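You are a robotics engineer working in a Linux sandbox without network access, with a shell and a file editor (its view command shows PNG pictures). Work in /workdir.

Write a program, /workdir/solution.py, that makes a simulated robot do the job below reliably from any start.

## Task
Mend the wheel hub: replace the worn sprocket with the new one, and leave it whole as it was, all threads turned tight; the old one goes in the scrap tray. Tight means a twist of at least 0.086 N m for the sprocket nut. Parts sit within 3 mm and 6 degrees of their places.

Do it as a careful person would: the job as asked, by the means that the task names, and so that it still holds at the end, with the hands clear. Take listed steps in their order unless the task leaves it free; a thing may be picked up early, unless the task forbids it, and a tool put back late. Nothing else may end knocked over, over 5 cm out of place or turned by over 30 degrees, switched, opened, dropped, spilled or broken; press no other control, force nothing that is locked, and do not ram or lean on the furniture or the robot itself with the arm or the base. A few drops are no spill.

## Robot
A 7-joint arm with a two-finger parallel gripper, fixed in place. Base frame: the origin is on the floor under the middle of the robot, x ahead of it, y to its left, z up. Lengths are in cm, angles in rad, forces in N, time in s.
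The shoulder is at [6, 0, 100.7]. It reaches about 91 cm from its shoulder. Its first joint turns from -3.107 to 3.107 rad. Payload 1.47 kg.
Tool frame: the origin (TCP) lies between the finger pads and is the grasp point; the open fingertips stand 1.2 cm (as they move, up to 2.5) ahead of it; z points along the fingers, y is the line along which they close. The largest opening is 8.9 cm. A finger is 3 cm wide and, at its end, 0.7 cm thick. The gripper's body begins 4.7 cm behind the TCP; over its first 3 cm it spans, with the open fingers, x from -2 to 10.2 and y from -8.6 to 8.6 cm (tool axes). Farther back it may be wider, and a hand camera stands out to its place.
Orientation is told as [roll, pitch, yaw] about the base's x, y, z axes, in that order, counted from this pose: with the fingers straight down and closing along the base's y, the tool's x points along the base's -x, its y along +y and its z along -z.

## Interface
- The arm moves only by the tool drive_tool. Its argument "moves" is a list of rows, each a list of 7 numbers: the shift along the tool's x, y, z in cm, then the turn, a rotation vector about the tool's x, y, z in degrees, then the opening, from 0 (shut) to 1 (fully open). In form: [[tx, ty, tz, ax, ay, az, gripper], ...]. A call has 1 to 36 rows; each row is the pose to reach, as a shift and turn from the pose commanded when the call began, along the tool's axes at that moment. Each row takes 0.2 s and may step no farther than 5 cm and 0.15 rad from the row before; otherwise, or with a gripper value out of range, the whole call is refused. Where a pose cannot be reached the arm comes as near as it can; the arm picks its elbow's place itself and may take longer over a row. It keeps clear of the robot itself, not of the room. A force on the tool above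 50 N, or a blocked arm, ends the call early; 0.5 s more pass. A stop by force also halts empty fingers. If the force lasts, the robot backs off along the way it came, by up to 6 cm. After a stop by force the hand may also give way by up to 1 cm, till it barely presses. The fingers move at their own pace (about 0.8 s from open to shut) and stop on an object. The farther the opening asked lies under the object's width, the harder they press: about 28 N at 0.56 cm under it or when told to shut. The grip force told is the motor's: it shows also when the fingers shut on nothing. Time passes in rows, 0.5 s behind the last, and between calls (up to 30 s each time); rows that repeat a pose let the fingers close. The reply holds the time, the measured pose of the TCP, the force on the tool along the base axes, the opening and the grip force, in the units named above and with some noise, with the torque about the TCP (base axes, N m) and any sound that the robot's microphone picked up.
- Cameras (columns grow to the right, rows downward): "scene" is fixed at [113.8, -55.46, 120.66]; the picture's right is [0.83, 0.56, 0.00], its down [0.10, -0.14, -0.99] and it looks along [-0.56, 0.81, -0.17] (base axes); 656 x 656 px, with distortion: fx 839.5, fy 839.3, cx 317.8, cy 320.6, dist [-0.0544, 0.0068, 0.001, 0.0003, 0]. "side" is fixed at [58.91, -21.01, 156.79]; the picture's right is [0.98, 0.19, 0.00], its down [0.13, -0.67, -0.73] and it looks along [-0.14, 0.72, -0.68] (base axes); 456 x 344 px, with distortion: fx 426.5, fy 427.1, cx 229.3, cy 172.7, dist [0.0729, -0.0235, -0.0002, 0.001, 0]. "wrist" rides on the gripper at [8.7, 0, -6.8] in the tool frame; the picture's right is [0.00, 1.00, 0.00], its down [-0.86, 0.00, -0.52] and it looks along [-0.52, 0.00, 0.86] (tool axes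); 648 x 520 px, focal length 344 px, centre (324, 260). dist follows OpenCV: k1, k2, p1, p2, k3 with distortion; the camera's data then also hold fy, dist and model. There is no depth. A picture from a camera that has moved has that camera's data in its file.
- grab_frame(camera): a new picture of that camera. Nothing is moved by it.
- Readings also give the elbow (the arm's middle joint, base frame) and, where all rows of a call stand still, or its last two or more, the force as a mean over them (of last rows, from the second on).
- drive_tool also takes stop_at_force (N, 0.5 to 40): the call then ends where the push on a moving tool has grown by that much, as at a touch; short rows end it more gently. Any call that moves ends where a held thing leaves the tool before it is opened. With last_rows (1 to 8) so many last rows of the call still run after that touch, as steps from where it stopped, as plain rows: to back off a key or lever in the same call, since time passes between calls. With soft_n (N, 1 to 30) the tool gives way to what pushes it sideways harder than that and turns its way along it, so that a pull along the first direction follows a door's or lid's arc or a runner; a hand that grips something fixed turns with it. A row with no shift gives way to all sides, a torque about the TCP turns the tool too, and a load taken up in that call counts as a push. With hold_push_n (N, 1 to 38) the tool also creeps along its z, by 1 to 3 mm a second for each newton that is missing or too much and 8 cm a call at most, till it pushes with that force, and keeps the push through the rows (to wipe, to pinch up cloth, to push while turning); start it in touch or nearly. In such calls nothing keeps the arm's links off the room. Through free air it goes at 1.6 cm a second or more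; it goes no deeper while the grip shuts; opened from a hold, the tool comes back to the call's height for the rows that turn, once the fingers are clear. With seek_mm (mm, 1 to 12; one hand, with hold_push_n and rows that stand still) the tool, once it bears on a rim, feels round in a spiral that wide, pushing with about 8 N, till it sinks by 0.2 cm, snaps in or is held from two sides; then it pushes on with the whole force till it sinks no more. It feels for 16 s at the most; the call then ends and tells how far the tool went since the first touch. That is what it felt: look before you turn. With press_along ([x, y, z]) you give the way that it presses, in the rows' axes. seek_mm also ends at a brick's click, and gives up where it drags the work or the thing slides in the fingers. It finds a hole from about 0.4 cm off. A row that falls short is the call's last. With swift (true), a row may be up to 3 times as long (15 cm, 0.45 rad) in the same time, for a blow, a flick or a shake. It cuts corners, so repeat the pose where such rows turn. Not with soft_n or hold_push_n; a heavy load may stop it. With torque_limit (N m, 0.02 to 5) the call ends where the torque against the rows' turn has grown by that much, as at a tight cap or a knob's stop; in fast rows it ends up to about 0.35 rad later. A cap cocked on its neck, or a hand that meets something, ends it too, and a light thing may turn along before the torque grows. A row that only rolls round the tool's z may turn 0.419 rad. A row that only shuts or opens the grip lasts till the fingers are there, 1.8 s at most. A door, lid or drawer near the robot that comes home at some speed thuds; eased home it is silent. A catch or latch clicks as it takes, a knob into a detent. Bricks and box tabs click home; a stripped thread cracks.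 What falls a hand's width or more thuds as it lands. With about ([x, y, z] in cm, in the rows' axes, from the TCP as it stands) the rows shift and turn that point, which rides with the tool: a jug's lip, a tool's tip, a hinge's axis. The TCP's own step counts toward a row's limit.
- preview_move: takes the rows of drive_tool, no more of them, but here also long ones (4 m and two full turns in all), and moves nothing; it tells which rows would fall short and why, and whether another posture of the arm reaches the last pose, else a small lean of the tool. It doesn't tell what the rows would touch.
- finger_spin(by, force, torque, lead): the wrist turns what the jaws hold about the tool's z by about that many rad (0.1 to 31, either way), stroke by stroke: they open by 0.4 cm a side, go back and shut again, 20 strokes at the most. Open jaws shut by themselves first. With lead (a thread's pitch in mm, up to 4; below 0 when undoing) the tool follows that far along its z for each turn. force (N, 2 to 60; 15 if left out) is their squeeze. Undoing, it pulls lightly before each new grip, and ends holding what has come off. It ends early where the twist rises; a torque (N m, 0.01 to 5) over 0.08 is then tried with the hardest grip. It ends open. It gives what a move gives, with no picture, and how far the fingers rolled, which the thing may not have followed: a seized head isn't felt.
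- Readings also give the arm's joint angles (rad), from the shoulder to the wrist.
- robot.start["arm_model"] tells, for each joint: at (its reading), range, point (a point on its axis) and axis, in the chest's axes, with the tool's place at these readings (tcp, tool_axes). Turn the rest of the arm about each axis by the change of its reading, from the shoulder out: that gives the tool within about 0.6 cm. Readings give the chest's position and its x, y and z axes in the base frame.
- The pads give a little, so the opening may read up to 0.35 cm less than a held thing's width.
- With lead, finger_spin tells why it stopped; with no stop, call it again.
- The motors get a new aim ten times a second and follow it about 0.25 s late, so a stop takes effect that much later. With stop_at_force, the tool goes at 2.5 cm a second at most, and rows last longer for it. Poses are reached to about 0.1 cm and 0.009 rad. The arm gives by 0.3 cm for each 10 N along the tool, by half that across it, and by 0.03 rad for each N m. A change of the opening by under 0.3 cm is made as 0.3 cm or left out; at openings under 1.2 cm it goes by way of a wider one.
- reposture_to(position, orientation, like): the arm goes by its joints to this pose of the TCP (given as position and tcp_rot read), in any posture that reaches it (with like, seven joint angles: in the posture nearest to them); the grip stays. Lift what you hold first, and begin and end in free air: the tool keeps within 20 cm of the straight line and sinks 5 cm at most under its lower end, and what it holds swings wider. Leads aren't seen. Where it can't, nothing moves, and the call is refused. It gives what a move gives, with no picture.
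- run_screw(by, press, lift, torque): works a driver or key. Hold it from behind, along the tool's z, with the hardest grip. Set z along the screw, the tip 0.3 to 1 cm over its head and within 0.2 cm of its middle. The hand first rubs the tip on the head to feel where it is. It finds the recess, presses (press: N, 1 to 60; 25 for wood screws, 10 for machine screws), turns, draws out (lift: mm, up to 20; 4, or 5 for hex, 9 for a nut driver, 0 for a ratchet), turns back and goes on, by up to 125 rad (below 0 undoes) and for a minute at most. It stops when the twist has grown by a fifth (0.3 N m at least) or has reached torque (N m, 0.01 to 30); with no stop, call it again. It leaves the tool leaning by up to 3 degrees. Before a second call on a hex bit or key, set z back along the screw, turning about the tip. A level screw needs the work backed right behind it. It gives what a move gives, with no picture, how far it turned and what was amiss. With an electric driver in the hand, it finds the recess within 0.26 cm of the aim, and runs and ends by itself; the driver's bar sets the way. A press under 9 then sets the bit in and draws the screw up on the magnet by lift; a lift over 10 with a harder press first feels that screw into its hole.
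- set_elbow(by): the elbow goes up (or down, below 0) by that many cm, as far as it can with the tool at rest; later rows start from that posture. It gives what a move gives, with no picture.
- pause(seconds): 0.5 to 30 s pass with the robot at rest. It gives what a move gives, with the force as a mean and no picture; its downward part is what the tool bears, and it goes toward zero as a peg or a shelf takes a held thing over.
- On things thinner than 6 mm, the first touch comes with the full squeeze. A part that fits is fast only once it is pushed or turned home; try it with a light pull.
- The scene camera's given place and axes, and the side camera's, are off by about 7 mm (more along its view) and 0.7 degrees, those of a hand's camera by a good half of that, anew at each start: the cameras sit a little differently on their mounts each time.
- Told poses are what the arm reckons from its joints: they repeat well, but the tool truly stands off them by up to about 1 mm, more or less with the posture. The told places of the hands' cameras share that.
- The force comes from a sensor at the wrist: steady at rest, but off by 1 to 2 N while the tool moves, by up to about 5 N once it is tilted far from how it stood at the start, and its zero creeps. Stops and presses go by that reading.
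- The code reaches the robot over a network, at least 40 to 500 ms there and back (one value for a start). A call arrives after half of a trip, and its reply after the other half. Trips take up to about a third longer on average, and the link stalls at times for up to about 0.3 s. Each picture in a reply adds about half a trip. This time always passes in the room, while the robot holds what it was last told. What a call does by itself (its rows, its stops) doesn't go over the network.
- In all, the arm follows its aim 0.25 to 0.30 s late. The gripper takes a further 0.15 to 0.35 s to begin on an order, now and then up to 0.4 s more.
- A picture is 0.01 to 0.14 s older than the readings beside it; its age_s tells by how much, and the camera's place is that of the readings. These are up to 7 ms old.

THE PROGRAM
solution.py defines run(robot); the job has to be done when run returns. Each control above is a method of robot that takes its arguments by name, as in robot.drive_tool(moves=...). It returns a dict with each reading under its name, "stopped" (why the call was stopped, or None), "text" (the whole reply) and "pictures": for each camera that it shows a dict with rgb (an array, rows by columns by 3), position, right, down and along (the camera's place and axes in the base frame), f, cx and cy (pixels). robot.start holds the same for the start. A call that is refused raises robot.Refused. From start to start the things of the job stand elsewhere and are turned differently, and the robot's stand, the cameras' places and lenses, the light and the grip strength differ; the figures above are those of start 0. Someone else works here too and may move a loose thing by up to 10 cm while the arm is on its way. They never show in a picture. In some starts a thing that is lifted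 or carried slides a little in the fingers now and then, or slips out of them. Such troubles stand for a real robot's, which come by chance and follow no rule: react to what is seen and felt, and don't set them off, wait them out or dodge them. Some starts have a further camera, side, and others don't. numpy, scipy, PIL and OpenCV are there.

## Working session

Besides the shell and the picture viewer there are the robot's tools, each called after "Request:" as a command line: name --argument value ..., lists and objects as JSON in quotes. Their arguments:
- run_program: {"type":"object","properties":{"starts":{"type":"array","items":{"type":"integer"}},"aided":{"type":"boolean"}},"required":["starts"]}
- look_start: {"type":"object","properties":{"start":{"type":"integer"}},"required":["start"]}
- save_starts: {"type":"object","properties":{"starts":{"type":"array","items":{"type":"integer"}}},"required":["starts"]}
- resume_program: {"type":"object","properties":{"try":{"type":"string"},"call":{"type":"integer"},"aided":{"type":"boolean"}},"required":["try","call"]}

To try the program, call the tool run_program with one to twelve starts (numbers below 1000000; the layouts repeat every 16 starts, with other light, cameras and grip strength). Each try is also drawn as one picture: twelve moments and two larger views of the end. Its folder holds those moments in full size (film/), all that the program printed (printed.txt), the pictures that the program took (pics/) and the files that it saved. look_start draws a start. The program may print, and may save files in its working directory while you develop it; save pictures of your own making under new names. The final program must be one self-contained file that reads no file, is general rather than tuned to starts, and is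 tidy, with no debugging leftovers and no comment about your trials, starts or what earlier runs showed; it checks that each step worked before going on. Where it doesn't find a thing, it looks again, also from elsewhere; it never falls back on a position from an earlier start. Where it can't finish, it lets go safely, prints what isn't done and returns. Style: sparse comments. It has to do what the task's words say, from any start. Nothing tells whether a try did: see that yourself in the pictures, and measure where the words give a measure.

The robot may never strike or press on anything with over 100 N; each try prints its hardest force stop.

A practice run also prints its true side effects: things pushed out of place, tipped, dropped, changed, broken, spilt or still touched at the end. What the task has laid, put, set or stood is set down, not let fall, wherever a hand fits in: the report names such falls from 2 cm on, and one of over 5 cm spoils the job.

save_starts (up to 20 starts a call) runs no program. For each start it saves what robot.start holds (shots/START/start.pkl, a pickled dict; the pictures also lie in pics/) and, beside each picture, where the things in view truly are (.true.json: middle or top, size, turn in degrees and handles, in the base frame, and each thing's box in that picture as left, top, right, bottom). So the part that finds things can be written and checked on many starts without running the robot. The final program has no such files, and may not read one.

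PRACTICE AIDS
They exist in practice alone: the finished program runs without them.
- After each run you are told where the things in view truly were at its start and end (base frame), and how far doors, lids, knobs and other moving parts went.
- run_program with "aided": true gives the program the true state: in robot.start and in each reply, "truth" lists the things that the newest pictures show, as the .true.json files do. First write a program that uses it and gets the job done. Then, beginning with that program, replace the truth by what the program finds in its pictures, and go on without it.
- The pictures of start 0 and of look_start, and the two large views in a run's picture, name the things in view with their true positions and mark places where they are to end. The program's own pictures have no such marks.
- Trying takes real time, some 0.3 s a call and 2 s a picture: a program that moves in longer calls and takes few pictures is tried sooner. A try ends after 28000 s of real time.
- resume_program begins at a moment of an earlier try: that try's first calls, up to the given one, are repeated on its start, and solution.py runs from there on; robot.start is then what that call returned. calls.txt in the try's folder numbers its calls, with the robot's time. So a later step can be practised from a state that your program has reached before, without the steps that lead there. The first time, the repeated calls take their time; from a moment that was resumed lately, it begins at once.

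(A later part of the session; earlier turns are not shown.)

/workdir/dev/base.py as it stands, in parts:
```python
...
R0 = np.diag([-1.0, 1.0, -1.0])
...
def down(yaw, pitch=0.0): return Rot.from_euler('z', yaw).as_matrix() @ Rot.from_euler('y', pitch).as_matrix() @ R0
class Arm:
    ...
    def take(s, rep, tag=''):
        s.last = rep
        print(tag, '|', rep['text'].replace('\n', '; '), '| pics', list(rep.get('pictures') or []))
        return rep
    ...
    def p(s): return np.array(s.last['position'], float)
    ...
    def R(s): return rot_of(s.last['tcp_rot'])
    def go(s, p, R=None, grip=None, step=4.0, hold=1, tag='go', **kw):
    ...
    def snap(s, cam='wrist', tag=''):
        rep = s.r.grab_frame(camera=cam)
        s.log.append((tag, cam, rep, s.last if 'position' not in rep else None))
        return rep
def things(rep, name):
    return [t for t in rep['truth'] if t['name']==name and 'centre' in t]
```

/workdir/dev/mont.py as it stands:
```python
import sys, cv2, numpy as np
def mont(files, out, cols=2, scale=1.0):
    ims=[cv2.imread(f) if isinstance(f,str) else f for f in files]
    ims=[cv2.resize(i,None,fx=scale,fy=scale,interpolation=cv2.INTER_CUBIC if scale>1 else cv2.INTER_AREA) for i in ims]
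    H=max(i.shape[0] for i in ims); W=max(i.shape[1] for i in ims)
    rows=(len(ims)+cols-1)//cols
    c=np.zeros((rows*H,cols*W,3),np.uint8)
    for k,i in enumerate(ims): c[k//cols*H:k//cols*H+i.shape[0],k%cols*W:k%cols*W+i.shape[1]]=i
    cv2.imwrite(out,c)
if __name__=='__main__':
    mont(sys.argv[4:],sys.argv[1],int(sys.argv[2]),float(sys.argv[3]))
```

View /workdir/pics/a.png

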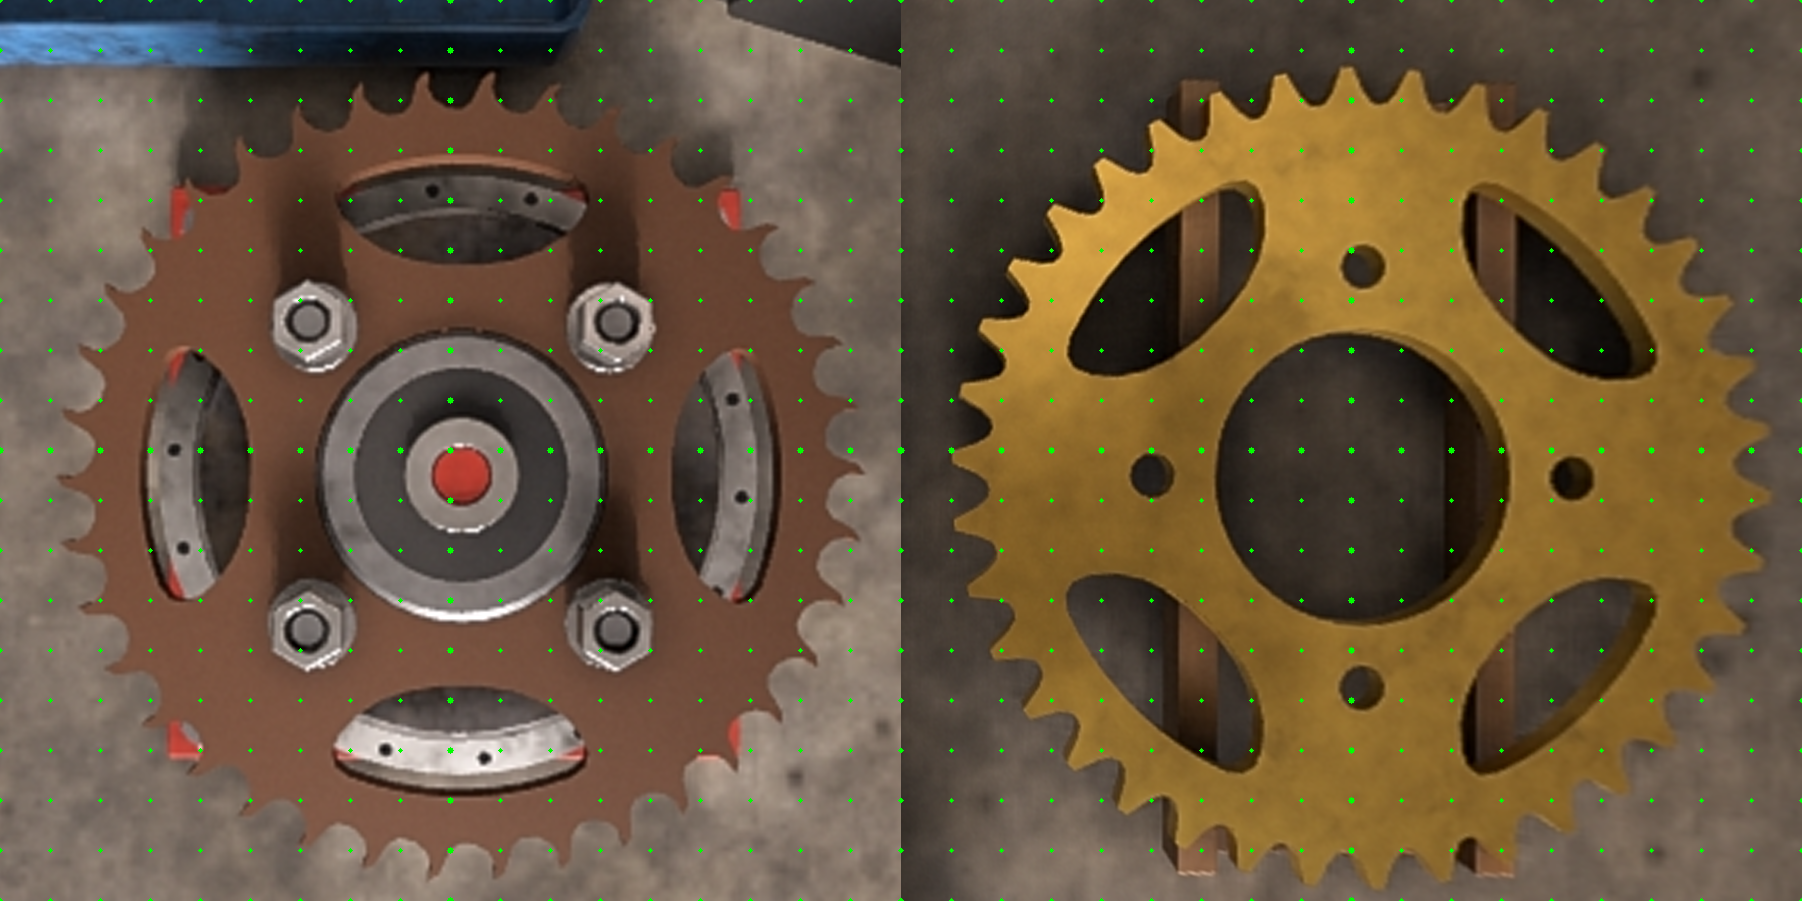

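```bash
cd /workdir; cat >> dev/base.py <<'EOF'
def rpy_of(R): return [float(x) for x in Rot.from_matrix(R @ R0.T).as_euler('xyz')]
def wrap(a): return (a+np.pi)%(2*np.pi)-np.pi
def repost(a, p, yaw):
    az=np.arctan2(p[1],p[0]-6)
    rep=a.r.reposture_to(position=[float(x) for x in p], orientation=rpy_of(down(yaw)), like=[float(az),0.2,0,1.5,0,1.4,float(wrap(az-yaw-np.pi))])
    return a.take(rep,'repost')
def short(rep):
    keep=[l for l in rep['text'].split('\n') if not l.startswith(('chest','elbow'))]
    return '; '.join(keep)
def _take(s, rep, tag=''):
    s.last=rep; print(tag,'|',short(rep),'| STOP' if rep['stopped'] else '',rep['stopped'] or ''); return rep
Arm.take=_take
EOF
cat dev/base.py > solution.py; cat >> solution.py <<'EOF'
def run(robot):
    a = Arm(robot)
    hub = np.array(things(robot.start,'worn sprocket')[0]['centre'])
    nuts = [np.array(t['centre']) for t in things(robot.start,'sprocket nut')]
    repost(a, hub+[0,0,18], np.pi)
    a.snap()
    # fingertip height against the boss
    a.go(hub+[0,0,6], down(np.pi), grip=0.0, hold=5)
    a.snap()
    a.go(hub+[0,0,2], down(np.pi), step=0.2, stop_at_force=3, tag='touch axle')
    a.go(hub+[0,0,6], down(np.pi))
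    a.go(hub+[6.0,6.0,6]*np.array([.78,.78,1]), down(np.pi))
    a.go(hub+[6.0,6.0,2]*np.array([.78,.78,1]), down(np.pi*.75), step=0.2, stop_at_force=3, tag='touch sprocket')
    a.go(a.p+[0,0,4], down(np.pi))
    n=nuts[0]
    a.go(n+[0,0,5], down(np.pi), grip=0.3, hold=3)
    a.snap()
    a.go(n+[0,0,1], down(np.pi), step=0.2, stop_at_force=3, tag='touch beside nut')
    a.go(a.p*[0,0,1]+n*[1,1,0]+[0,0,0.2], down(np.pi))
    a.snap()
    for k in range(3):
        rep=a.take(robot.finger_spin(by=-20, lead=-1.25, torque=0.3),'spin')
        print({k:v for k,v in rep.items() if k not in('truth','text')})
        rep=a.snap(); print(things(rep,'sprocket nut'))
        if a.last['grasp_force']>5: break
    a.go(a.p+[0,0,3], down(np.pi), grip=0)
    rep=a.snap(); print(things(rep,'sprocket nut'))
EOF
```

```text
(no output)
```

Request:
run_program --starts '[14]' --aided true

```text
start 14: the program ran to its end; ended at 214 s after 22 calls; force stops 0; side effects: hub nut0 is still touched; picture: runs/003_start14/film.png
truly, at the start (base frame, cm): new sprocket middle [60.5, 6.0, 81.5], turned -45.0 degrees; sprocket nut middle [49.9, -18.4, 90.3], turned -90.0 degrees; sprocket nut middle [49.9, -12.6, 90.3], turned -90.0 degrees; sprocket nut middle [44.1, -12.6, 90.3], turned -90.0 degrees; sprocket nut middle [44.1, -18.4, 90.3], turned -90.0 degrees; worn sprocket middle [47.0, -15.5, 89.5], turned -90.0 degrees; scrap tray top [40.5, 6.0, 80.4], turned -90.0 degrees; scrap tray middle [40.5, 6.0, 81.5], turned -90.0 degrees; sprocket rest middle [60.5, 6.0, 80.6], turned -90.0 degrees
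truly, at the end (base frame, cm): new sprocket middle [60.5, 6.0, 81.5], turned -45.0 degrees; sprocket nut middle [50.0, -18.4, 94.6], turned -90.0 degrees; sprocket nut middle [49.9, -12.6, 90.3], turned -90.0 degrees; sprocket nut middle [44.1, -12.6, 90.3], turned -90.0 degrees; sprocket nut middle [44.1, -18.4, 90.3], turned -90.0 degrees; worn sprocket middle [47.0, -15.5, 89.5], turned -90.0 degrees; scrap tray top [40.5, 6.0, 80.4], turned -90.0 degrees; scrap tray middle [40.5, 6.0, 81.5], turned -90.0 degrees; sprocket rest middle [60.5, 6.0, 80.6], turned -90.0 degrees; wheel hub leaflet middle [83.3, -8.7, 93.3], turned -95.0 degrees
: -90.0, 'tilt': 0, 'foot_top_z': [89.8, 90.8]}, {'name': 'sprocket nut', 'centre': [44.1, -18.4, 90.3], 'size': [1.7, 1.7, 1.0], 'yaw': -90.0, 'tilt': 0, 'foot_top_z': [89.8, 90.8]}]
spin | clock: 209.2; position: [49.91, -18.52, 93.91]; tcp_rot: [-0.005, 0.009, -0.876]; ft_force: [-0.1, -0.1, -0.2]; wrist_torque: [0.01, -0.01, 0.0]; grip_width: 1.31; grasp_force: 27.8; joint angles: [-0.286, 0.058, -0.115, 2.054, 0.007, 1.04, -2.669]; fingers rolled: -9.425; strokes: 4; stopped: it has come off its thread and is still held | STOP it has come off its thread and is still held
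{'stopped': 'it has come off its thread and is still held', 'clock': 209.2, 'position': [49.91, -18.52, 93.91], 'tcp_rot': [-0.005, 0.009, -0.876], 'ft_force': [-0.1, -0.1, -0.2], 'wrist_torque': [0.01, -0.01, 0.0], 'grip_width': 1.31, 'grasp_force': 27.8, 'joint angles': [-0.286, 0.058, -0.115, 2.054, 0.007, 1.04, -2.669], 'elbow': [12.49, -2.49, 129.59], 'chest position': [-0.01, -0.0, 100.71], 'chest axes': [[1.0, 0.0, 0.0], [0.0, 1.0, 0.0], [0.0, 0.0, 1.0]], 'fingers rolled': -9.425, 'strokes': 4, 'pictures': {}}
[{'name': 'sprocket nut', 'centre': [49.9, -18.4, 91.6], 'size': [1.7, 1.7, 1.0], 'yaw': 39.0, 'tilt': 2, 'foot_top_z': [91.1, 92.2]}, {'name': 'sprocket nut', 'centre': [49.9, -12.6, 90.3], 'size': [1.7, 1.7, 1.0], 'yaw': -90.0, 'tilt': 0, 'foot_top_z': [89.8, 90.8]}, {'name': 'sprocket nut', 'centre': [44.1, -12.6, 90.3], 'size': [1.7, 1.7, 1.0], 'yaw': -90.0, 'tilt': 0, 'foot_top_z': [89.8, 90.8]}, {'name': 'sprocket nut', 'centre': [44.1, -18.4, 90.3], 'size': [1.7, 1.7, 1.0], 'yaw': -90.0, 'tilt': 0, 'foot_top_z': [89.8, 90.8]}]
go | clock: 213.7; position: [49.92, -18.46, 96.91]; tcp_rot: [-0.002, 0.002, -3.14]; ft_force: [0.2, 0.1, -0.2]; wrist_torque: [-0.02, 0.04, 0.0]; grip_width: 1.31; grasp_force: 27.7; joint angles: [-0.243, 0.023, -0.159, 2.009, 0.007, 1.11, -0.405]; joints allow a turn about the tool's z of: [3.316, -2.618]  
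[{'name': 'sprocket nut', 'centre': [50.0, -18.4, 94.6], 'size': [1.7, 1.7, 1.0], 'yaw': -90.0, 'tilt': 1, 'foot_top_z': [94.1, 95.2]}, {'name': 'sprocket nut', 'centre': [49.9, -12.6, 90.3], 'size': [1.7, 1.7, 1.0], 'yaw': -90.0, 'tilt': 0, 'foot_top_z': [89.8, 90.8]}, {'name': 'sprocket nut', 'centre': [44.1, -12.6, 90.3], 'size': [1.7, 1.7, 1.0], 'yaw': -90.0, 'tilt': 0, 'foot_top_z': [89.8, 90.8]}, {'name': 'sprocket nut', 'centre': [44.1, -18.4, 90.3], 'size': [1.7, 1.7, 1.0], 'yaw': -90.0, 'tilt': 0, 'foot_top_z': [89.8, 90.8]}]
```

```bash
cd /workdir; cut -c1-420 runs/003_start14/printed.txt | grep -v "^{"; ls runs/003_start14/pics/*.png; python3 dev/mont.py pics/a.png 4 0.75 $(ls runs/003_start14/pics/*wrist.png | tail -n +2)
```

```text
repost | clock: 4.0; position: [46.98, -15.55, 107.51]; tcp_rot: [0.0, -0.003, -3.14]; ft_force: [-0.1, 0.0, 0.1]; wrist_torque: [0.0, -0.02, 0.0]; grip_width: 8.88; grasp_force: 0.1; joint angles: [-0.424, -0.134, 0.058, 1.876, 0.007, 1.403, -0.37]  
go | clock: 6.7; position: [47.08, -15.43, 95.49]; tcp_rot: [0.002, 0.002, -3.14]; ft_force: [-0.4, 0.2, -0.1]; mean force: [0.09, -0.08, -0.23]; wrist_torque: [-0.02, -0.05, 0.0]; grip_width: 0.0; grasp_force: 20.3; joint angles: [-0.412, -0.089, 0.051, 2.176, 0.005, 1.052, -0.365]; joints allow a turn about the tool's z of: [3.316, -2.618]  
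touch axle | clock: 10.9; position: [47.02, -15.5, 92.67]; tcp_rot: [0.0, 0.002, -3.14]; ft_force: [-0.2, 0.0, 0.6]; wrist_torque: [0.03, 0.04, 0.0]; grip_width: 0.0; grasp_force: 21.1; joint angles: [-0.41, -0.056, 0.049, 2.227, 0.003, 0.97, -0.365]; joints allow a turn about the tool's z of: [3.316, -2.618]; stopped in row 17: the force on the tool changed by as much as was asked; the commanded pose now lies on the
go | clock: 12.0; position: [46.97, -15.48, 95.46]; tcp_rot: [0.002, 0.002, -3.141]; ft_force: [0.0, -0.1, 0.0]; wrist_torque: [0.02, 0.0, 0.0]; grip_width: 0.0; grasp_force: 20.4; joint angles: [-0.408, -0.091, 0.045, 2.182, 0.005, 1.049, -0.365]; joints allow a turn about the tool's z of: [3.316, -2.618]  
go | clock: 13.3; position: [51.74, -10.81, 95.49]; tcp_rot: [-0.007, -0.003, 3.14]; ft_force: [0.0, -0.2, -0.1]; wrist_torque: [0.03, 0.01, 0.0]; grip_width: 0.0; grasp_force: 21.0; joint angles: [-0.344, 0.017, 0.11, 2.054, 0.003, 1.073, -0.234]; joints allow a turn about the tool's z of: [3.142, -2.793]  
touch sprocket | clock: 17.7; position: [51.72, -10.89, 92.25]; tcp_rot: [-0.001, 0.0, 2.483]; ft_force: [-0.2, -0.3, 0.8]; wrist_torque: [0.01, 0.0, 0.0]; grip_width: 0.0; grasp_force: 20.2; joint angles: [-0.326, 0.049, 0.094, 2.119, -0.003, 0.974, 0.426]; joints allow a turn about the tool's z of: [2.618, -3.491]; stopped in row 18: the force on the tool changed by as much as was asked; the commanded pose now lies
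go | clock: 19.6; position: [51.62, -10.89, 96.27]; tcp_rot: [0.003, 0.002, 3.129]; ft_force: [0.2, -0.2, -0.2]; wrist_torque: [0.02, 0.03, -0.01]; grip_width: 0.0; grasp_force: 20.5; joint angles: [-0.33, 0.002, 0.096, 2.053, -0.003, 1.084, -0.22]; joints allow a turn about the tool's z of: [3.142, -2.793]  
go | clock: 21.2; position: [49.92, -18.41, 95.25]; tcp_rot: [-0.002, -0.004, 3.14]; ft_force: [0.0, -0.2, 0.1]; mean force: [-0.07, -0.48, 0.08]; wrist_torque: [0.03, 0.0, 0.0]; grip_width: 2.69; grasp_force: 0.1; joint angles: [-0.407, 0.04, 0.01, 2.037, 0.0, 1.07, -0.396]; joints allow a turn about the tool's z of: [3.316, -2.618]  
touch beside nut | clock: 25.4; position: [49.96, -18.42, 92.47]; tcp_rot: [0.0, -0.002, 3.14]; ft_force: [-0.2, 0.2, 0.6]; wrist_torque: [0.05, 0.01, 0.0]; grip_width: 2.71; grasp_force: 0.3; joint angles: [-0.405, 0.068, 0.009, 2.086, -0.002, 0.988, -0.394]; joints allow a turn about the tool's z of: [3.316, -2.618]; stopped in row 17: the force on the tool changed by as much as was asked; the commanded pose now li
go | clock: 26.5; position: [49.88, -18.31, 92.69]; tcp_rot: [0.002, 0.0, 3.14]; ft_force: [-0.1, -0.3, 0.1]; wrist_torque: [0.05, 0.0, 0.0]; grip_width: 2.69; grasp_force: 0.2; joint angles: [-0.405, 0.063, 0.009, 2.087, -0.002, 0.991, -0.393]; joints allow a turn about the tool's z of: [3.316, -2.618]  
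spin | clock: 91.6; position: [49.86, -18.45, 92.92]; tcp_rot: [0.004, 0.009, -0.878]; ft_force: [-0.2, -0.2, 0.1]; mean force: [-0.14, -0.09, 0.0]; wrist_torque: [0.04, -0.04, 0.0]; grip_width: 2.12; grasp_force: 0.1; joint angles: [-0.33, 0.065, -0.072, 2.077, 0.014, 1.007, -2.672]; fingers rolled: -14.835; strokes: 6  
[{'name': 'sprocket nut', 'centre': [49.9, -18.4, 90.6], 'size': [1.7, 1.7, 1.0], 'yaw': 39.0, 'tilt': 0, 'foot_top_z': [90.1, 91.1]}, {'name': 'sprocket nut', 'centre': [49.9, -12.6, 90.3], 'size': [1.7, 1.7, 1.0], 'yaw': -90.0, 'tilt': 0, 'foot_top_z': [89.8, 90.8]}, {'name': 'sprocket nut', 'centre': [44.1, -12.6, 90.3], 'size': [1.7, 1.7, 1.0], 'yaw': -90.0, 'tilt': 0, 'foot_top_z': [89.8, 90.8]}, {'name': 'sproc
spin | clock: 165.7; position: [49.9, -18.45, 93.2]; tcp_rot: [-0.002, 0.017, -0.878]; ft_force: [0.0, 0.0, -0.1]; mean force: [-0.01, -0.08, -0.02]; wrist_torque: [0.0, 0.02, 0.0]; grip_width: 2.12; grasp_force: 0.0; joint angles: [-0.3, 0.07, -0.103, 2.059, 0.016, 1.03, -2.674]; fingers rolled: -15.708; strokes: 6  
[{'name': 'sprocket nut', 'centre': [49.9, -18.4, 90.9], 'size': [1.7, 1.7, 1.0], 'yaw': -141.0, 'tilt': 0, 'foot_top_z': [90.4, 91.5]}, {'name': 'sprocket nut', 'centre': [49.9, -12.6, 90.3], 'size': [1.7, 1.7, 1.0], 'yaw': -90.0, 'tilt': 0, 'foot_top_z': [89.8, 90.8]}, {'name': 'sprocket nut', 'centre': [44.1, -12.6, 90.3], 'size': [1.7, 1.7, 1.0], 'yaw': -90.0, 'tilt': 0, 'foot_top_z': [89.8, 90.8]}, {'name': 'spr
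spin | clock: 209.2; position: [49.91, -18.52, 93.91]; tcp_rot: [-0.005, 0.009, -0.876]; ft_force: [-0.1, -0.1, -0.2]; wrist_torque: [0.01, -0.01, 0.0]; grip_width: 1.31; grasp_force: 27.8; joint angles: [-0.286, 0.058, -0.115, 2.054, 0.007, 1.04, -2.669]; fingers rolled: -9.425; strokes: 4; stopped: it has come off its thread and is still held | STOP it has come off its thread and is still held
[{'name': 'sprocket nut', 'centre': [49.9, -18.4, 91.6], 'size': [1.7, 1.7, 1.0], 'yaw': 39.0, 'tilt': 2, 'foot_top_z': [91.1, 92.2]}, {'name': 'sprocket nut', 'centre': [49.9, -12.6, 90.3], 'size': [1.7, 1.7, 1.0], 'yaw': -90.0, 'tilt': 0, 'foot_top_z': [89.8, 90.8]}, {'name': 'sprocket nut', 'centre': [44.1, -12.6, 90.3], 'size': [1.7, 1.7, 1.0], 'yaw': -90.0, 'tilt': 0, 'foot_top_z': [89.8, 90.8]}, {'name': 'sproc
go | clock: 213.7; position: [49.92, -18.46, 96.91]; tcp_rot: [-0.002, 0.002, -3.14]; ft_force: [0.2, 0.1, -0.2]; wrist_torque: [-0.02, 0.04, 0.0]; grip_width: 1.31; grasp_force: 27.7; joint angles: [-0.243, 0.023, -0.159, 2.009, 0.007, 1.11, -0.405]; joints allow a turn about the tool's z of: [3.316, -2.618]  
[{'name': 'sprocket nut', 'centre': [50.0, -18.4, 94.6], 'size': [1.7, 1.7, 1.0], 'yaw': -90.0, 'tilt': 1, 'foot_top_z': [94.1, 95.2]}, {'name': 'sprocket nut', 'centre': [49.9, -12.6, 90.3], 'size': [1.7, 1.7, 1.0], 'yaw': -90.0, 'tilt': 0, 'foot_top_z': [89.8, 90.8]}, {'name': 'sprocket nut', 'centre': [44.1, -12.6, 90.3], 'size': [1.7, 1.7, 1.0], 'yaw': -90.0, 'tilt': 0, 'foot_top_z': [89.8, 90.8]}, {'name': 'spro
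runs/003_start14/pics/000_scene.png
runs/003_start14/pics/000_side.png
runs/003_start14/pics/000_wrist.png
runs/003_start14/pics/002_wrist.png
runs/003_start14/pics/005_wrist.png
runs/003_start14/pics/014_wrist.png
runs/003_start14/pics/018_wrist.png
runs/003_start14/pics/021_wrist.png
runs/003_start14/pics/024_wrist.png
runs/003_start14/pics/027_wrist.png
runs/003_start14/pics/029_wrist.png
```

View /workdir/pics/a.png

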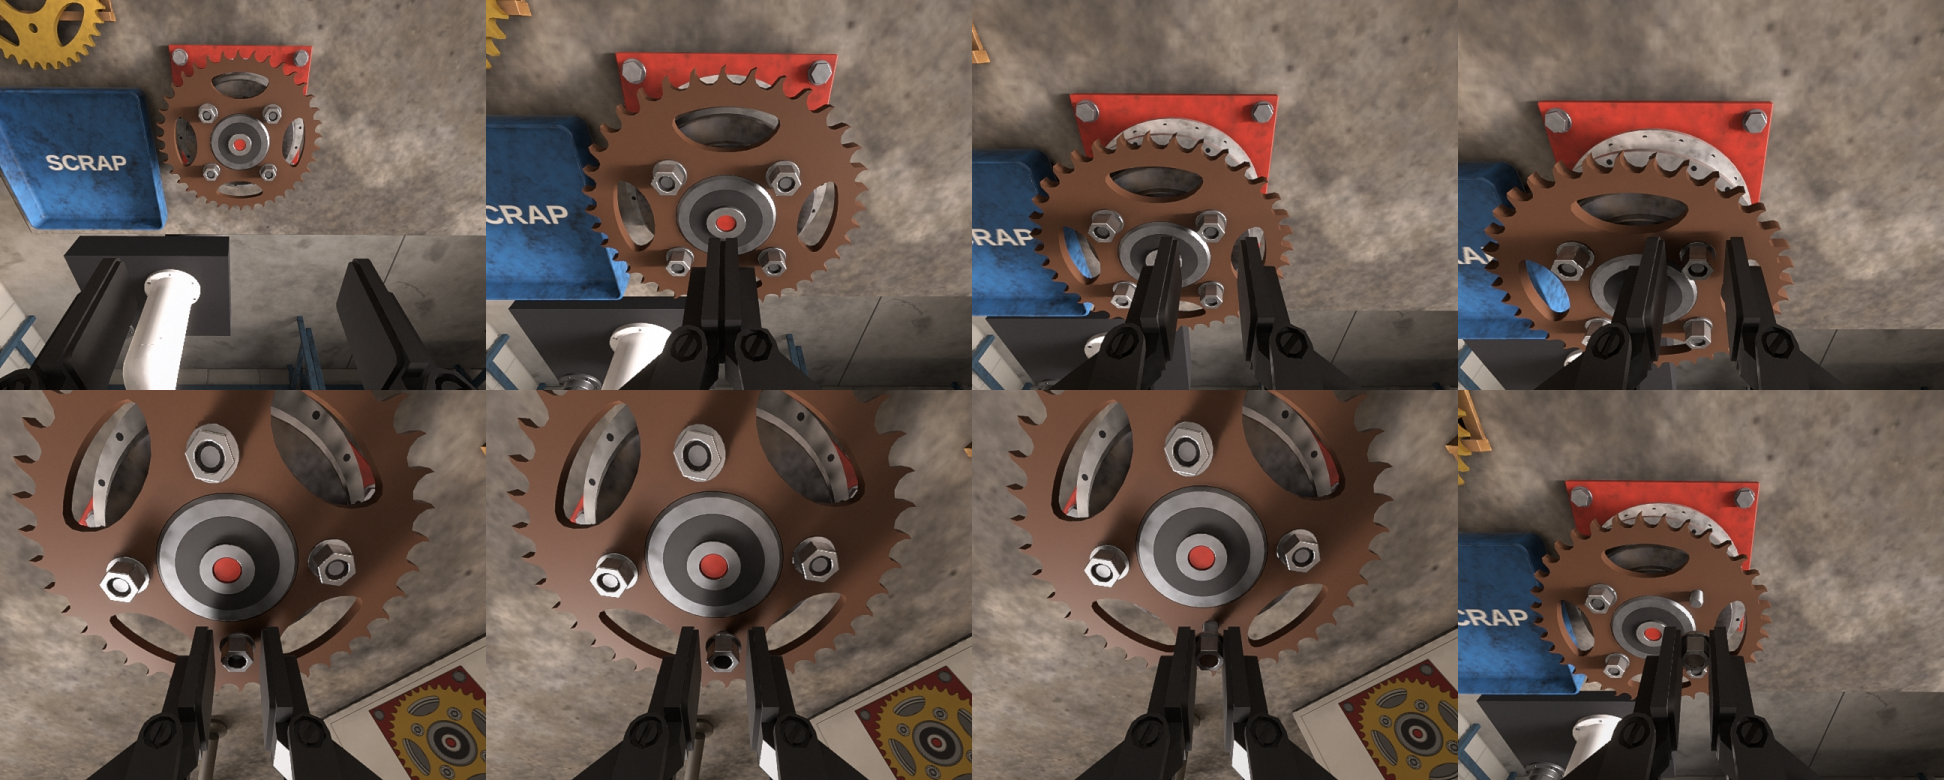

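```bash
cd /workdir; cat dev/base.py > solution.py; cat >> solution.py <<'EOF'
def nutinfo(a):
    rep=a.snap(); t=things(rep,'sprocket nut')
    t=min(t,key=lambda t:np.linalg.norm(np.array(t['centre'])-a.p)); print('   nut',t)
def run(robot):
    a = Arm(robot)
    a.last=robot.pause(seconds=0.5); a.grip=0
    n=np.array([49.88,-18.42,0])
    a.go(n+[0,0,94.5], down(np.pi))
    a.go(n+[0,0,92.5], down(np.pi), step=0.1, stop_at_force=3, tag='touch stud')
    nutinfo(a)
    a.take(robot.pause(seconds=0.5))
    a.go(a.p, a.R, hold=5, hold_push_n=6, tag='push')
    nutinfo(a)
    for k in range(5):
        rep=a.take(robot.finger_spin(by=31, lead=1.25, torque=0.12),'spin')
        nutinfo(a)
        if rep['stopped']: break
    rep=a.take(robot.finger_spin(by=3, lead=1.25, torque=0.2),'spin')
    nutinfo(a)
    a.go(a.p+[0,0,3], a.R, grip=0.3)
    nutinfo(a)
EOF
```

```text
(no output)
```

Request:
resume_program --try "003_start14" --call 22 --aided true

```text
start 14: the program ran to its end; ended at 391 s after 17 calls; force stops 0; side effects: none; picture: runs/004_start14/film.png
truly, at the start (base frame, cm): new sprocket middle [60.5, 6.0, 81.5], turned -45.0 degrees; sprocket nut middle [49.9, -18.4, 90.3], turned -90.0 degrees; sprocket nut middle [49.9, -12.6, 90.3], turned -90.0 degrees; sprocket nut middle [44.1, -12.6, 90.3], turned -90.0 degrees; sprocket nut middle [44.1, -18.4, 90.3], turned -90.0 degrees; worn sprocket middle [47.0, -15.5, 89.5], turned -90.0 degrees; scrap tray top [40.5, 6.0, 80.4], turned -90.0 degrees; scrap tray middle [40.5, 6.0, 81.5], turned -90.0 degrees; sprocket rest middle [60.5, 6.0, 80.6], turned -90.0 degrees
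truly, at the end (base frame, cm): new sprocket middle [60.5, 6.0, 81.5], turned -45.0 degrees; sprocket nut middle [49.9, -18.4, 90.3], turned -108.0 degrees; sprocket nut middle [49.9, -12.6, 90.3], turned -90.0 degrees; sprocket nut middle [44.1, -12.6, 90.3], turned -90.0 degrees; sprocket nut middle [44.1, -18.4, 90.3], turned -90.0 degrees; worn sprocket middle [47.0, -15.5, 89.5], turned -90.0 degrees; scrap tray top [40.5, 6.0, 80.4], turned -90.0 degrees; scrap tray middle [40.5, 6.0, 81.5], turned -90.0 degrees; sprocket rest middle [60.5, 6.0, 80.6], turned -90.0 degrees; wheel hub leaflet middle [83.3, -8.7, 93.3], turned -95.0 degrees
4, 93.04]; tcp_rot: [-0.003, -0.007, 0.003]; ft_force: [0.1, -0.4, 0.0]; mean force: [0.04, -0.05, -0.65]; wrist_torque: [0.05, 0.0, 0.0]; grip_width: 2.12; grasp_force: 0.1; joint angles: [-0.138, 0.056, -0.265, 2.089, 0.017, 0.991, 2.728]; fingers rolled: 18.85; strokes: 7  
   nut {'name': 'sprocket nut', 'centre': [49.9, -18.4, 90.7], 'size': [1.7, 1.7, 1.0], 'yaw': -90.0, 'tilt': 0, 'foot_top_z': [90.2, 91.2]}
spin | clock: 344.4; position: [49.91, -18.43, 92.69]; tcp_rot: [-0.007, -0.005, -0.004]; ft_force: [0.1, 0.0, 0.0]; mean force: [-0.05, -0.08, 0.19]; wrist_torque: [0.01, 0.0, 0.0]; grip_width: 2.12; grasp_force: 0.1; joint angles: [-0.133, 0.061, -0.269, 2.094, 0.014, 0.981, 2.738]; fingers rolled: 15.708; strokes: 6  
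   nut {'name': 'sprocket nut', 'centre': [49.9, -18.4, 90.4], 'size': [1.7, 1.7, 1.0], 'yaw': 90.0, 'tilt': 0, 'foot_top_z': [89.9, 90.9]}
spin | clock: 377.5; position: [49.87, -18.42, 92.62]; tcp_rot: [0.01, 0.011, 2.89]; ft_force: [-0.3, 0.1, 0.2]; mean force: [-0.24, -0.02, 0.06]; wrist_torque: [-0.01, -0.06, 0.0]; grip_width: 2.12; grasp_force: 0.2; joint angles: [-0.208, 0.056, -0.188, 2.1, 0.002, 0.974, -0.145]; fingers rolled: 3.019; strokes: 4; stopped: the twist at the wrist rose to the torque asked for | STOP the twist at the wrist rose to the torque asked for
   nut {'name': 'sprocket nut', 'centre': [49.9, -18.4, 90.3], 'size': [1.7, 1.7, 1.0], 'yaw': -105.0, 'tilt': 0, 'foot_top_z': [89.8, 90.8]}
spin | clock: 389.9; position: [49.89, -18.42, 92.61]; tcp_rot: [0.011, 0.011, 2.787]; ft_force: [-0.3, -0.2, 0.0]; mean force: [-0.13, -0.14, 0.09]; wrist_torque: [0.04, -0.05, 0.0]; grip_width: 2.12; grasp_force: 0.0; joint angles: [-0.204, 0.058, -0.192, 2.1, 0.002, 0.976, -0.042]; fingers rolled: 0.017; strokes: 2; stopped: the twist at the wrist rose to the torque asked for | STOP the twist at the wrist rose to the torque asked for
   nut {'name': 'sprocket nut', 'centre': [49.9, -18.4, 90.3], 'size': [1.7, 1.7, 1.0], 'yaw': -108.0, 'tilt': 0, 'foot_top_z': [89.8, 90.8]}
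go | clock: 391.2; position: [49.85, -18.46, 95.62]; tcp_rot: [0.011, 0.012, 2.787]; ft_force: [0.2, 0.1, 0.0]; wrist_torque: [0.0, 0.02, -0.01]; grip_width: 2.65; grasp_force: 0.1; joint angles: [-0.204, 0.023, -0.192, 2.049, -0.005, 1.058, -0.038]; joints allow a turn about the tool's z of: [2.967, -2.967]  
   nut {'name': 'sprocket nut', 'centre': [49.9, -18.4, 90.3], 'size': [1.7, 1.7, 1.0], 'yaw': -108.0, 'tilt': 0, 'foot_top_z': [89.8, 90.8]}
```

```bash
cd /workdir; cut -c1-700 runs/004_start14/printed.txt | head -9; cat runs/004_start14/calls.txt | tail -18
```

```text
go | clock: 216.1; position: [49.87, -18.4, 94.47]; tcp_rot: [0.005, -0.004, 3.136]; ft_force: [0.1, 0.1, 0.0]; wrist_torque: [-0.02, 0.01, -0.01]; grip_width: 1.31; grasp_force: 27.9; joint angles: [-0.239, 0.044, -0.157, 2.056, 0.002, 1.044, -0.393]; joints allow a turn about the tool's z of: [3.316, -2.618]  
touch stud | clock: 219.6; position: [49.89, -18.43, 93.4]; tcp_rot: [-0.002, 0.002, -3.139]; ft_force: [-0.2, -0.3, 0.3]; wrist_torque: [-0.01, 0.02, -0.01]; grip_width: 1.29; grasp_force: 27.7; joint angles: [-0.243, 0.054, -0.159, 2.077, 0.012, 1.009, -0.41]; joints allow a turn about the tool's z of: [3.491, -2.618]; stopped in row 14: the force on the tool changed by as much as was asked; the commanded pose now lies on the row's line, as far along as the tool got | STOP stopped in row 14: the force on the tool changed by as much as was asked; the commanded pose now lies on the row's line, as far along as the tool got
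   nut {'name': 'sprocket nut', 'centre': [49.9, -18.4, 91.1], 'size': [1.7, 1.7, 1.0], 'yaw': -90.0, 'tilt': 0, 'foot_top_z': [90.5, 91.6]}
 | clock: 221.2; position: [49.89, -18.43, 93.4]; tcp_rot: [-0.002, 0.002, -3.139]; ft_force: [0.2, -0.2, 0.0]; mean force: [0.12, -0.08, -0.02]; wrist_torque: [0.01, 0.04, -0.01]; grip_width: 1.29; grasp_force: 28.0; joint angles: [-0.243, 0.054, -0.159, 2.077, 0.012, 1.009, -0.41]  
push | clock: 223.1; position: [49.88, -18.43, 93.4]; tcp_rot: [-0.002, 0.004, -3.139]; ft_force: [-2.2, 1.3, 5.2]; mean force: [-2.56, 1.05, 5.48]; wrist_torque: [-0.01, 0.14, 0.0]; grip_width: 1.29; grasp_force: 27.9; joint angles: [-0.243, 0.054, -0.159, 2.077, 0.014, 1.007, -0.412]; joints allow a turn about the tool's z of: [3.491, -2.618]  
   nut {'name': 'sprocket nut', 'centre': [49.9, -18.4, 91.1], 'size': [1.7, 1.7, 1.0], 'yaw': -90.0, 'tilt': 0, 'foot_top_z': [90.5, 91.6]}
spin | clock: 284.5; position: [49.87, -18.44, 93.04]; tcp_rot: [-0.003, -0.007, 0.003]; ft_force: [0.1, -0.4, 0.0]; mean force: [0.04, -0.05, -0.65]; wrist_torque: [0.05, 0.0, 0.0]; grip_width: 2.12; grasp_force: 0.1; joint angles: [-0.138, 0.056, -0.265, 2.089, 0.017, 0.991, 2.728]; fingers rolled: 18.85; strokes: 7  
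   nut {'name': 'sprocket nut', 'centre': [49.9, -18.4, 90.7], 'size': [1.7, 1.7, 1.0], 'yaw': -90.0, 'tilt': 0, 'foot_top_z': [90.2, 91.2]}
spin | clock: 344.4; position: [49.91, -18.43, 92.69]; tcp_rot: [-0.007, -0.005, -0.004]; ft_force: [0.1, 0.0, 0.0]; mean force: [-0.05, -0.08, 0.19]; wrist_torque: [0.01, 0.0, 0.0]; grip_width: 2.12; grasp_force: 0.1; joint angles: [-0.133, 0.061, -0.269, 2.094, 0.014, 0.981, 2.738]; fingers rolled: 15.708; strokes: 6  
22 213.8 s grab_frame
23 215.0 s pause
24 216.1 s drive_tool
25 219.6 s drive_tool
26 219.7 s grab_frame
27 221.2 s pause
28 223.1 s drive_tool
29 223.2 s grab_frame
30 284.5 s finger_spin
31 284.7 s grab_frame
32 344.4 s finger_spin
33 344.5 s grab_frame
34 377.5 s finger_spin
35 377.7 s grab_frame
36 389.9 s finger_spin
37 390.1 s grab_frame
38 391.2 s drive_tool
39 391.4 s grab_frame
```

```bash
cd /workdir; cat dev/base.py > solution.py; cat >> solution.py <<'EOF'
def info(a,name):
    rep=a.snap(); print('   ',things(rep,name))
def run(robot):
    a = Arm(robot)
    new=np.array([60.5,6.0,81.5])
    Y=np.pi*0.75
    repost(a,new+[0,0,14],Y)
    a.go(new+[0,0,3], down(Y), grip=1)
    a.go(new+[0,0,2], down(Y), grip=1)
    info(a,'new sprocket')
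    a.go(new+[0,0,0.5], down(Y), step=0.1, stop_at_force=3, tag='touch')
    info(a,'new sprocket')
    a.go(a.p+[0,0,0.2], down(Y))
    a.go(a.p, down(Y), grip=0.8, hold=6)
    info(a,'new sprocket')
    a.go(a.p+[0,0,3], down(Y), step=0.5, hold=4)
    info(a,'new sprocket')
    a.go(a.p+[0,0,10], down(Y), step=2, hold=4)
    info(a,'new sprocket')
    a.snap('scene')
EOF
```

```text
(no output)
```

Request:
run_program --starts '[14]' --aided true

```text
start 14: the program ran to its end; ended at 18 s after 14 calls; force stops 0; side effects: hub sprocket is still touched; picture: runs/005_start14/film.png
truly, at the start (base frame, cm): new sprocket middle [60.5, 6.0, 81.5], turned -45.0 degrees; sprocket nut middle [49.9, -18.4, 90.3], turned -90.0 degrees; sprocket nut middle [49.9, -12.6, 90.3], turned -90.0 degrees; sprocket nut middle [44.1, -12.6, 90.3], turned -90.0 degrees; sprocket nut middle [44.1, -18.4, 90.3], turned -90.0 degrees; worn sprocket middle [47.0, -15.5, 89.5], turned -90.0 degrees; scrap tray top [40.5, 6.0, 80.4], turned -90.0 degrees; scrap tray middle [40.5, 6.0, 81.5], turned -90.0 degrees; sprocket rest middle [60.5, 6.0, 80.6], turned -90.0 degrees
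truly, at the end (base frame, cm): new sprocket middle [60.4, 6.0, 94.4], turned -45.0 degrees; sprocket nut middle [49.9, -18.4, 90.3], turned -90.0 degrees; sprocket nut middle [49.9, -12.6, 90.3], turned -90.0 degrees; sprocket nut middle [44.1, -12.6, 90.3], turned -90.0 degrees; sprocket nut middle [44.1, -18.4, 90.3], turned -90.0 degrees; worn sprocket middle [47.0, -15.5, 89.5], turned -90.0 degrees; scrap tray top [40.5, 6.0, 80.4], turned -90.0 degrees; sprocket rest middle [60.4, 6.1, 80.6], turned -90.0 degrees; scrap tray middle [40.5, 6.0, 81.5], turned -90.0 degrees; wheel hub leaflet middle [83.3, -8.7, 93.3], turned -95.0 degrees
ouch | clock: 8.8; position: [60.5, 6.03, 82.41]; tcp_rot: [0.0, 0.002, 2.355]; ft_force: [0.4, -0.7, 0.7]; wrist_torque: [0.02, 0.01, 0.02]; grip_width: 8.88; grasp_force: 0.1; joint angles: [0.278, 0.44, -0.183, 1.897, 0.105, 0.812, 0.827]; joints allow a turn about the tool's z of: [2.793, -4.538]; stopped in row 13: the force on the tool changed by as much as was asked; the commanded pose now lies on the row's line, as far along as the tool got | STOP stopped in row 13: the force on the tool changed by as much as was asked; the commanded pose now lies on the row's line, as far along as the tool got
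    [{'name': 'new sprocket', 'centre': [60.5, 6.0, 81.5], 'size': [15.8, 15.8, 0.6], 'yaw': -45.0, 'tilt': 0, 'foot_top_z': [81.2, 81.8]}]
go | clock: 10.1; position: [60.5, 5.99, 82.62]; tcp_rot: [0.0, -0.003, 2.359]; ft_force: [0.0, -0.1, -0.4]; wrist_torque: [0.02, 0.0, 0.01]; grip_width: 8.88; grasp_force: 0.0; joint angles: [0.272, 0.438, -0.18, 1.892, 0.108, 0.824, 0.819]; joints allow a turn about the tool's z of: [2.793, -4.538]  
go | clock: 12.2; position: [60.48, 5.94, 82.69]; tcp_rot: [0.0, -0.002, 2.358]; ft_force: [-0.7, -1.9, 1.8]; mean force: [-1.0, -1.43, 1.43]; wrist_torque: [0.01, 0.0, -0.01]; grip_width: 8.28; grasp_force: 27.9; joint angles: [0.274, 0.436, -0.182, 1.894, 0.106, 0.824, 0.82]; joints allow a turn about the tool's z of: [2.793, -4.538]  
    [{'name': 'new sprocket', 'centre': [60.5, 6.0, 81.5], 'size': [15.8, 15.8, 0.6], 'yaw': -45.0, 'tilt': 0, 'foot_top_z': [81.2, 81.8]}]
go | clock: 15.2; position: [60.46, 6.02, 85.6]; tcp_rot: [0.0, -0.003, 2.359]; ft_force: [0.1, -0.4, -5.4]; mean force: [-0.02, -0.18, -5.51]; wrist_torque: [0.06, 0.03, 0.0]; grip_width: 8.28; grasp_force: 27.7; joint angles: [0.278, 0.389, -0.187, 1.871, 0.094, 0.894, 0.827]; joints allow a turn about the tool's z of: [2.793, -4.538]  
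    [{'name': 'new sprocket', 'centre': [60.4, 6.1, 84.4], 'size': [15.8, 15.8, 0.6], 'yaw': -45.0, 'tilt': 0, 'foot_top_z': [84.1, 84.7]}]
go | clock: 17.9; position: [60.42, 5.99, 95.64]; tcp_rot: [-0.005, 0.004, 2.351]; ft_force: [-0.1, -0.1, -5.6]; mean force: [-0.2, -0.22, -5.37]; wrist_torque: [0.03, -0.02, 0.0]; grip_width: 8.28; grasp_force: 27.5; joint angles: [0.286, 0.267, -0.197, 1.742, 0.058, 1.133, 0.862]; joints allow a turn about the tool's z of: [2.269, -4.014]  
    [{'name': 'new sprocket', 'centre': [60.4, 6.0, 94.4], 'size': [15.8, 15.8, 0.6], 'yaw': -45.0, 'tilt': 1, 'foot_top_z': [94.0, 94.8]}]
```

```bash
cd /workdir; python3 dev/mont.py pics/a.png 3 1.0 $(ls runs/005_start14/pics/0*.png | tail -n +4)
```

```text
(no output)
```

View /workdir/pics/a.png

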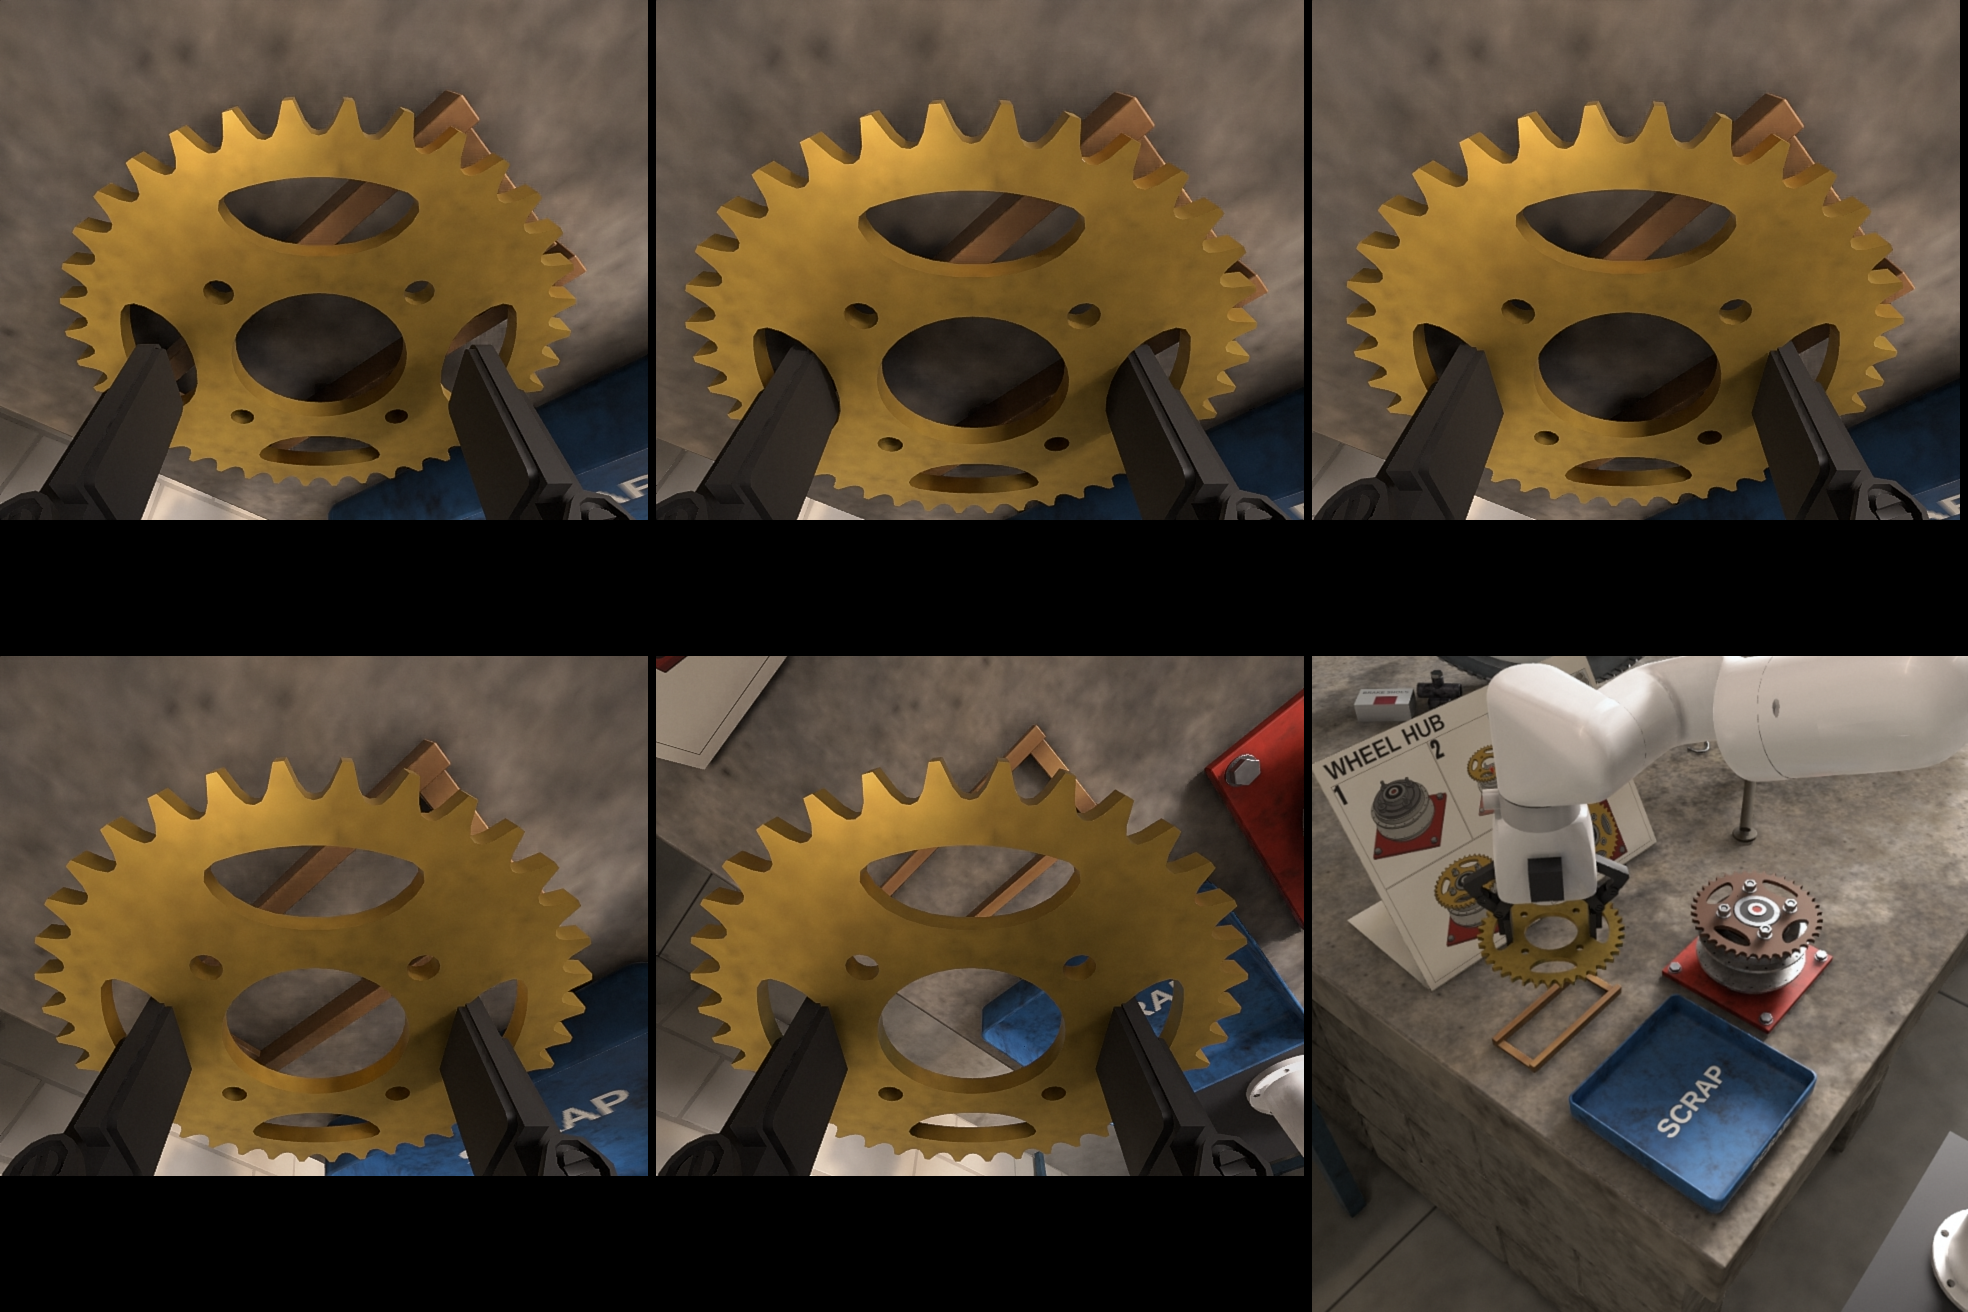

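```bash
cd /workdir; cat dev/base.py > solution.py; cat >> solution.py <<'EOF'
def run(robot):
    a = Arm(robot)
    tr=robot.start['truth']
    hub = np.array(things(robot.start,'worn sprocket')[0]['centre'])
    az=np.arctan2(hub[1],hub[0]-6); Y=az+np.pi
    repost(a, hub+[0,0,20], Y); a.snap(tag='survey')
    for dy,h,pitch in ((0,9,0),(2.1,9,0),(0,12,0.45),(-2.1,9,0),(-2.1,16,0),(-1,9,0.35)):
        a.go(hub+[0,0,h], down(Y+dy,pitch), hold=2); a.snap(tag='cal'); a.log[-1]+=(a.last,)
    a.go(hub+[0,0,6], down(Y))
    for k in range(3):
        a.take(robot.drive_tool(moves=[[0,0,0,0,0,0,1]]*2),'zero')
    for tgt in ([0,0,6],[2,2,5],[-2,2,5]):
        for k in range(4):
            a.go(hub+tgt, down(Y), tag='fine'); print('ERR',k,np.round(a.p-hub-tgt,3),np.round(Rot.from_matrix(a.R@down(Y).T).as_rotvec(),4))
    for k in range(6):
        p=a.p
        a.take(robot.drive_tool(moves=[[0,0,0.5,0,0,0,1]]*2),'down'); print('DOWN',np.round(a.p-p,3)) if k<3 else None
        if k>=2: break
    pickle.dump(a.log, open('log.pkl','wb'))
EOF
```

```text
(no output)
```

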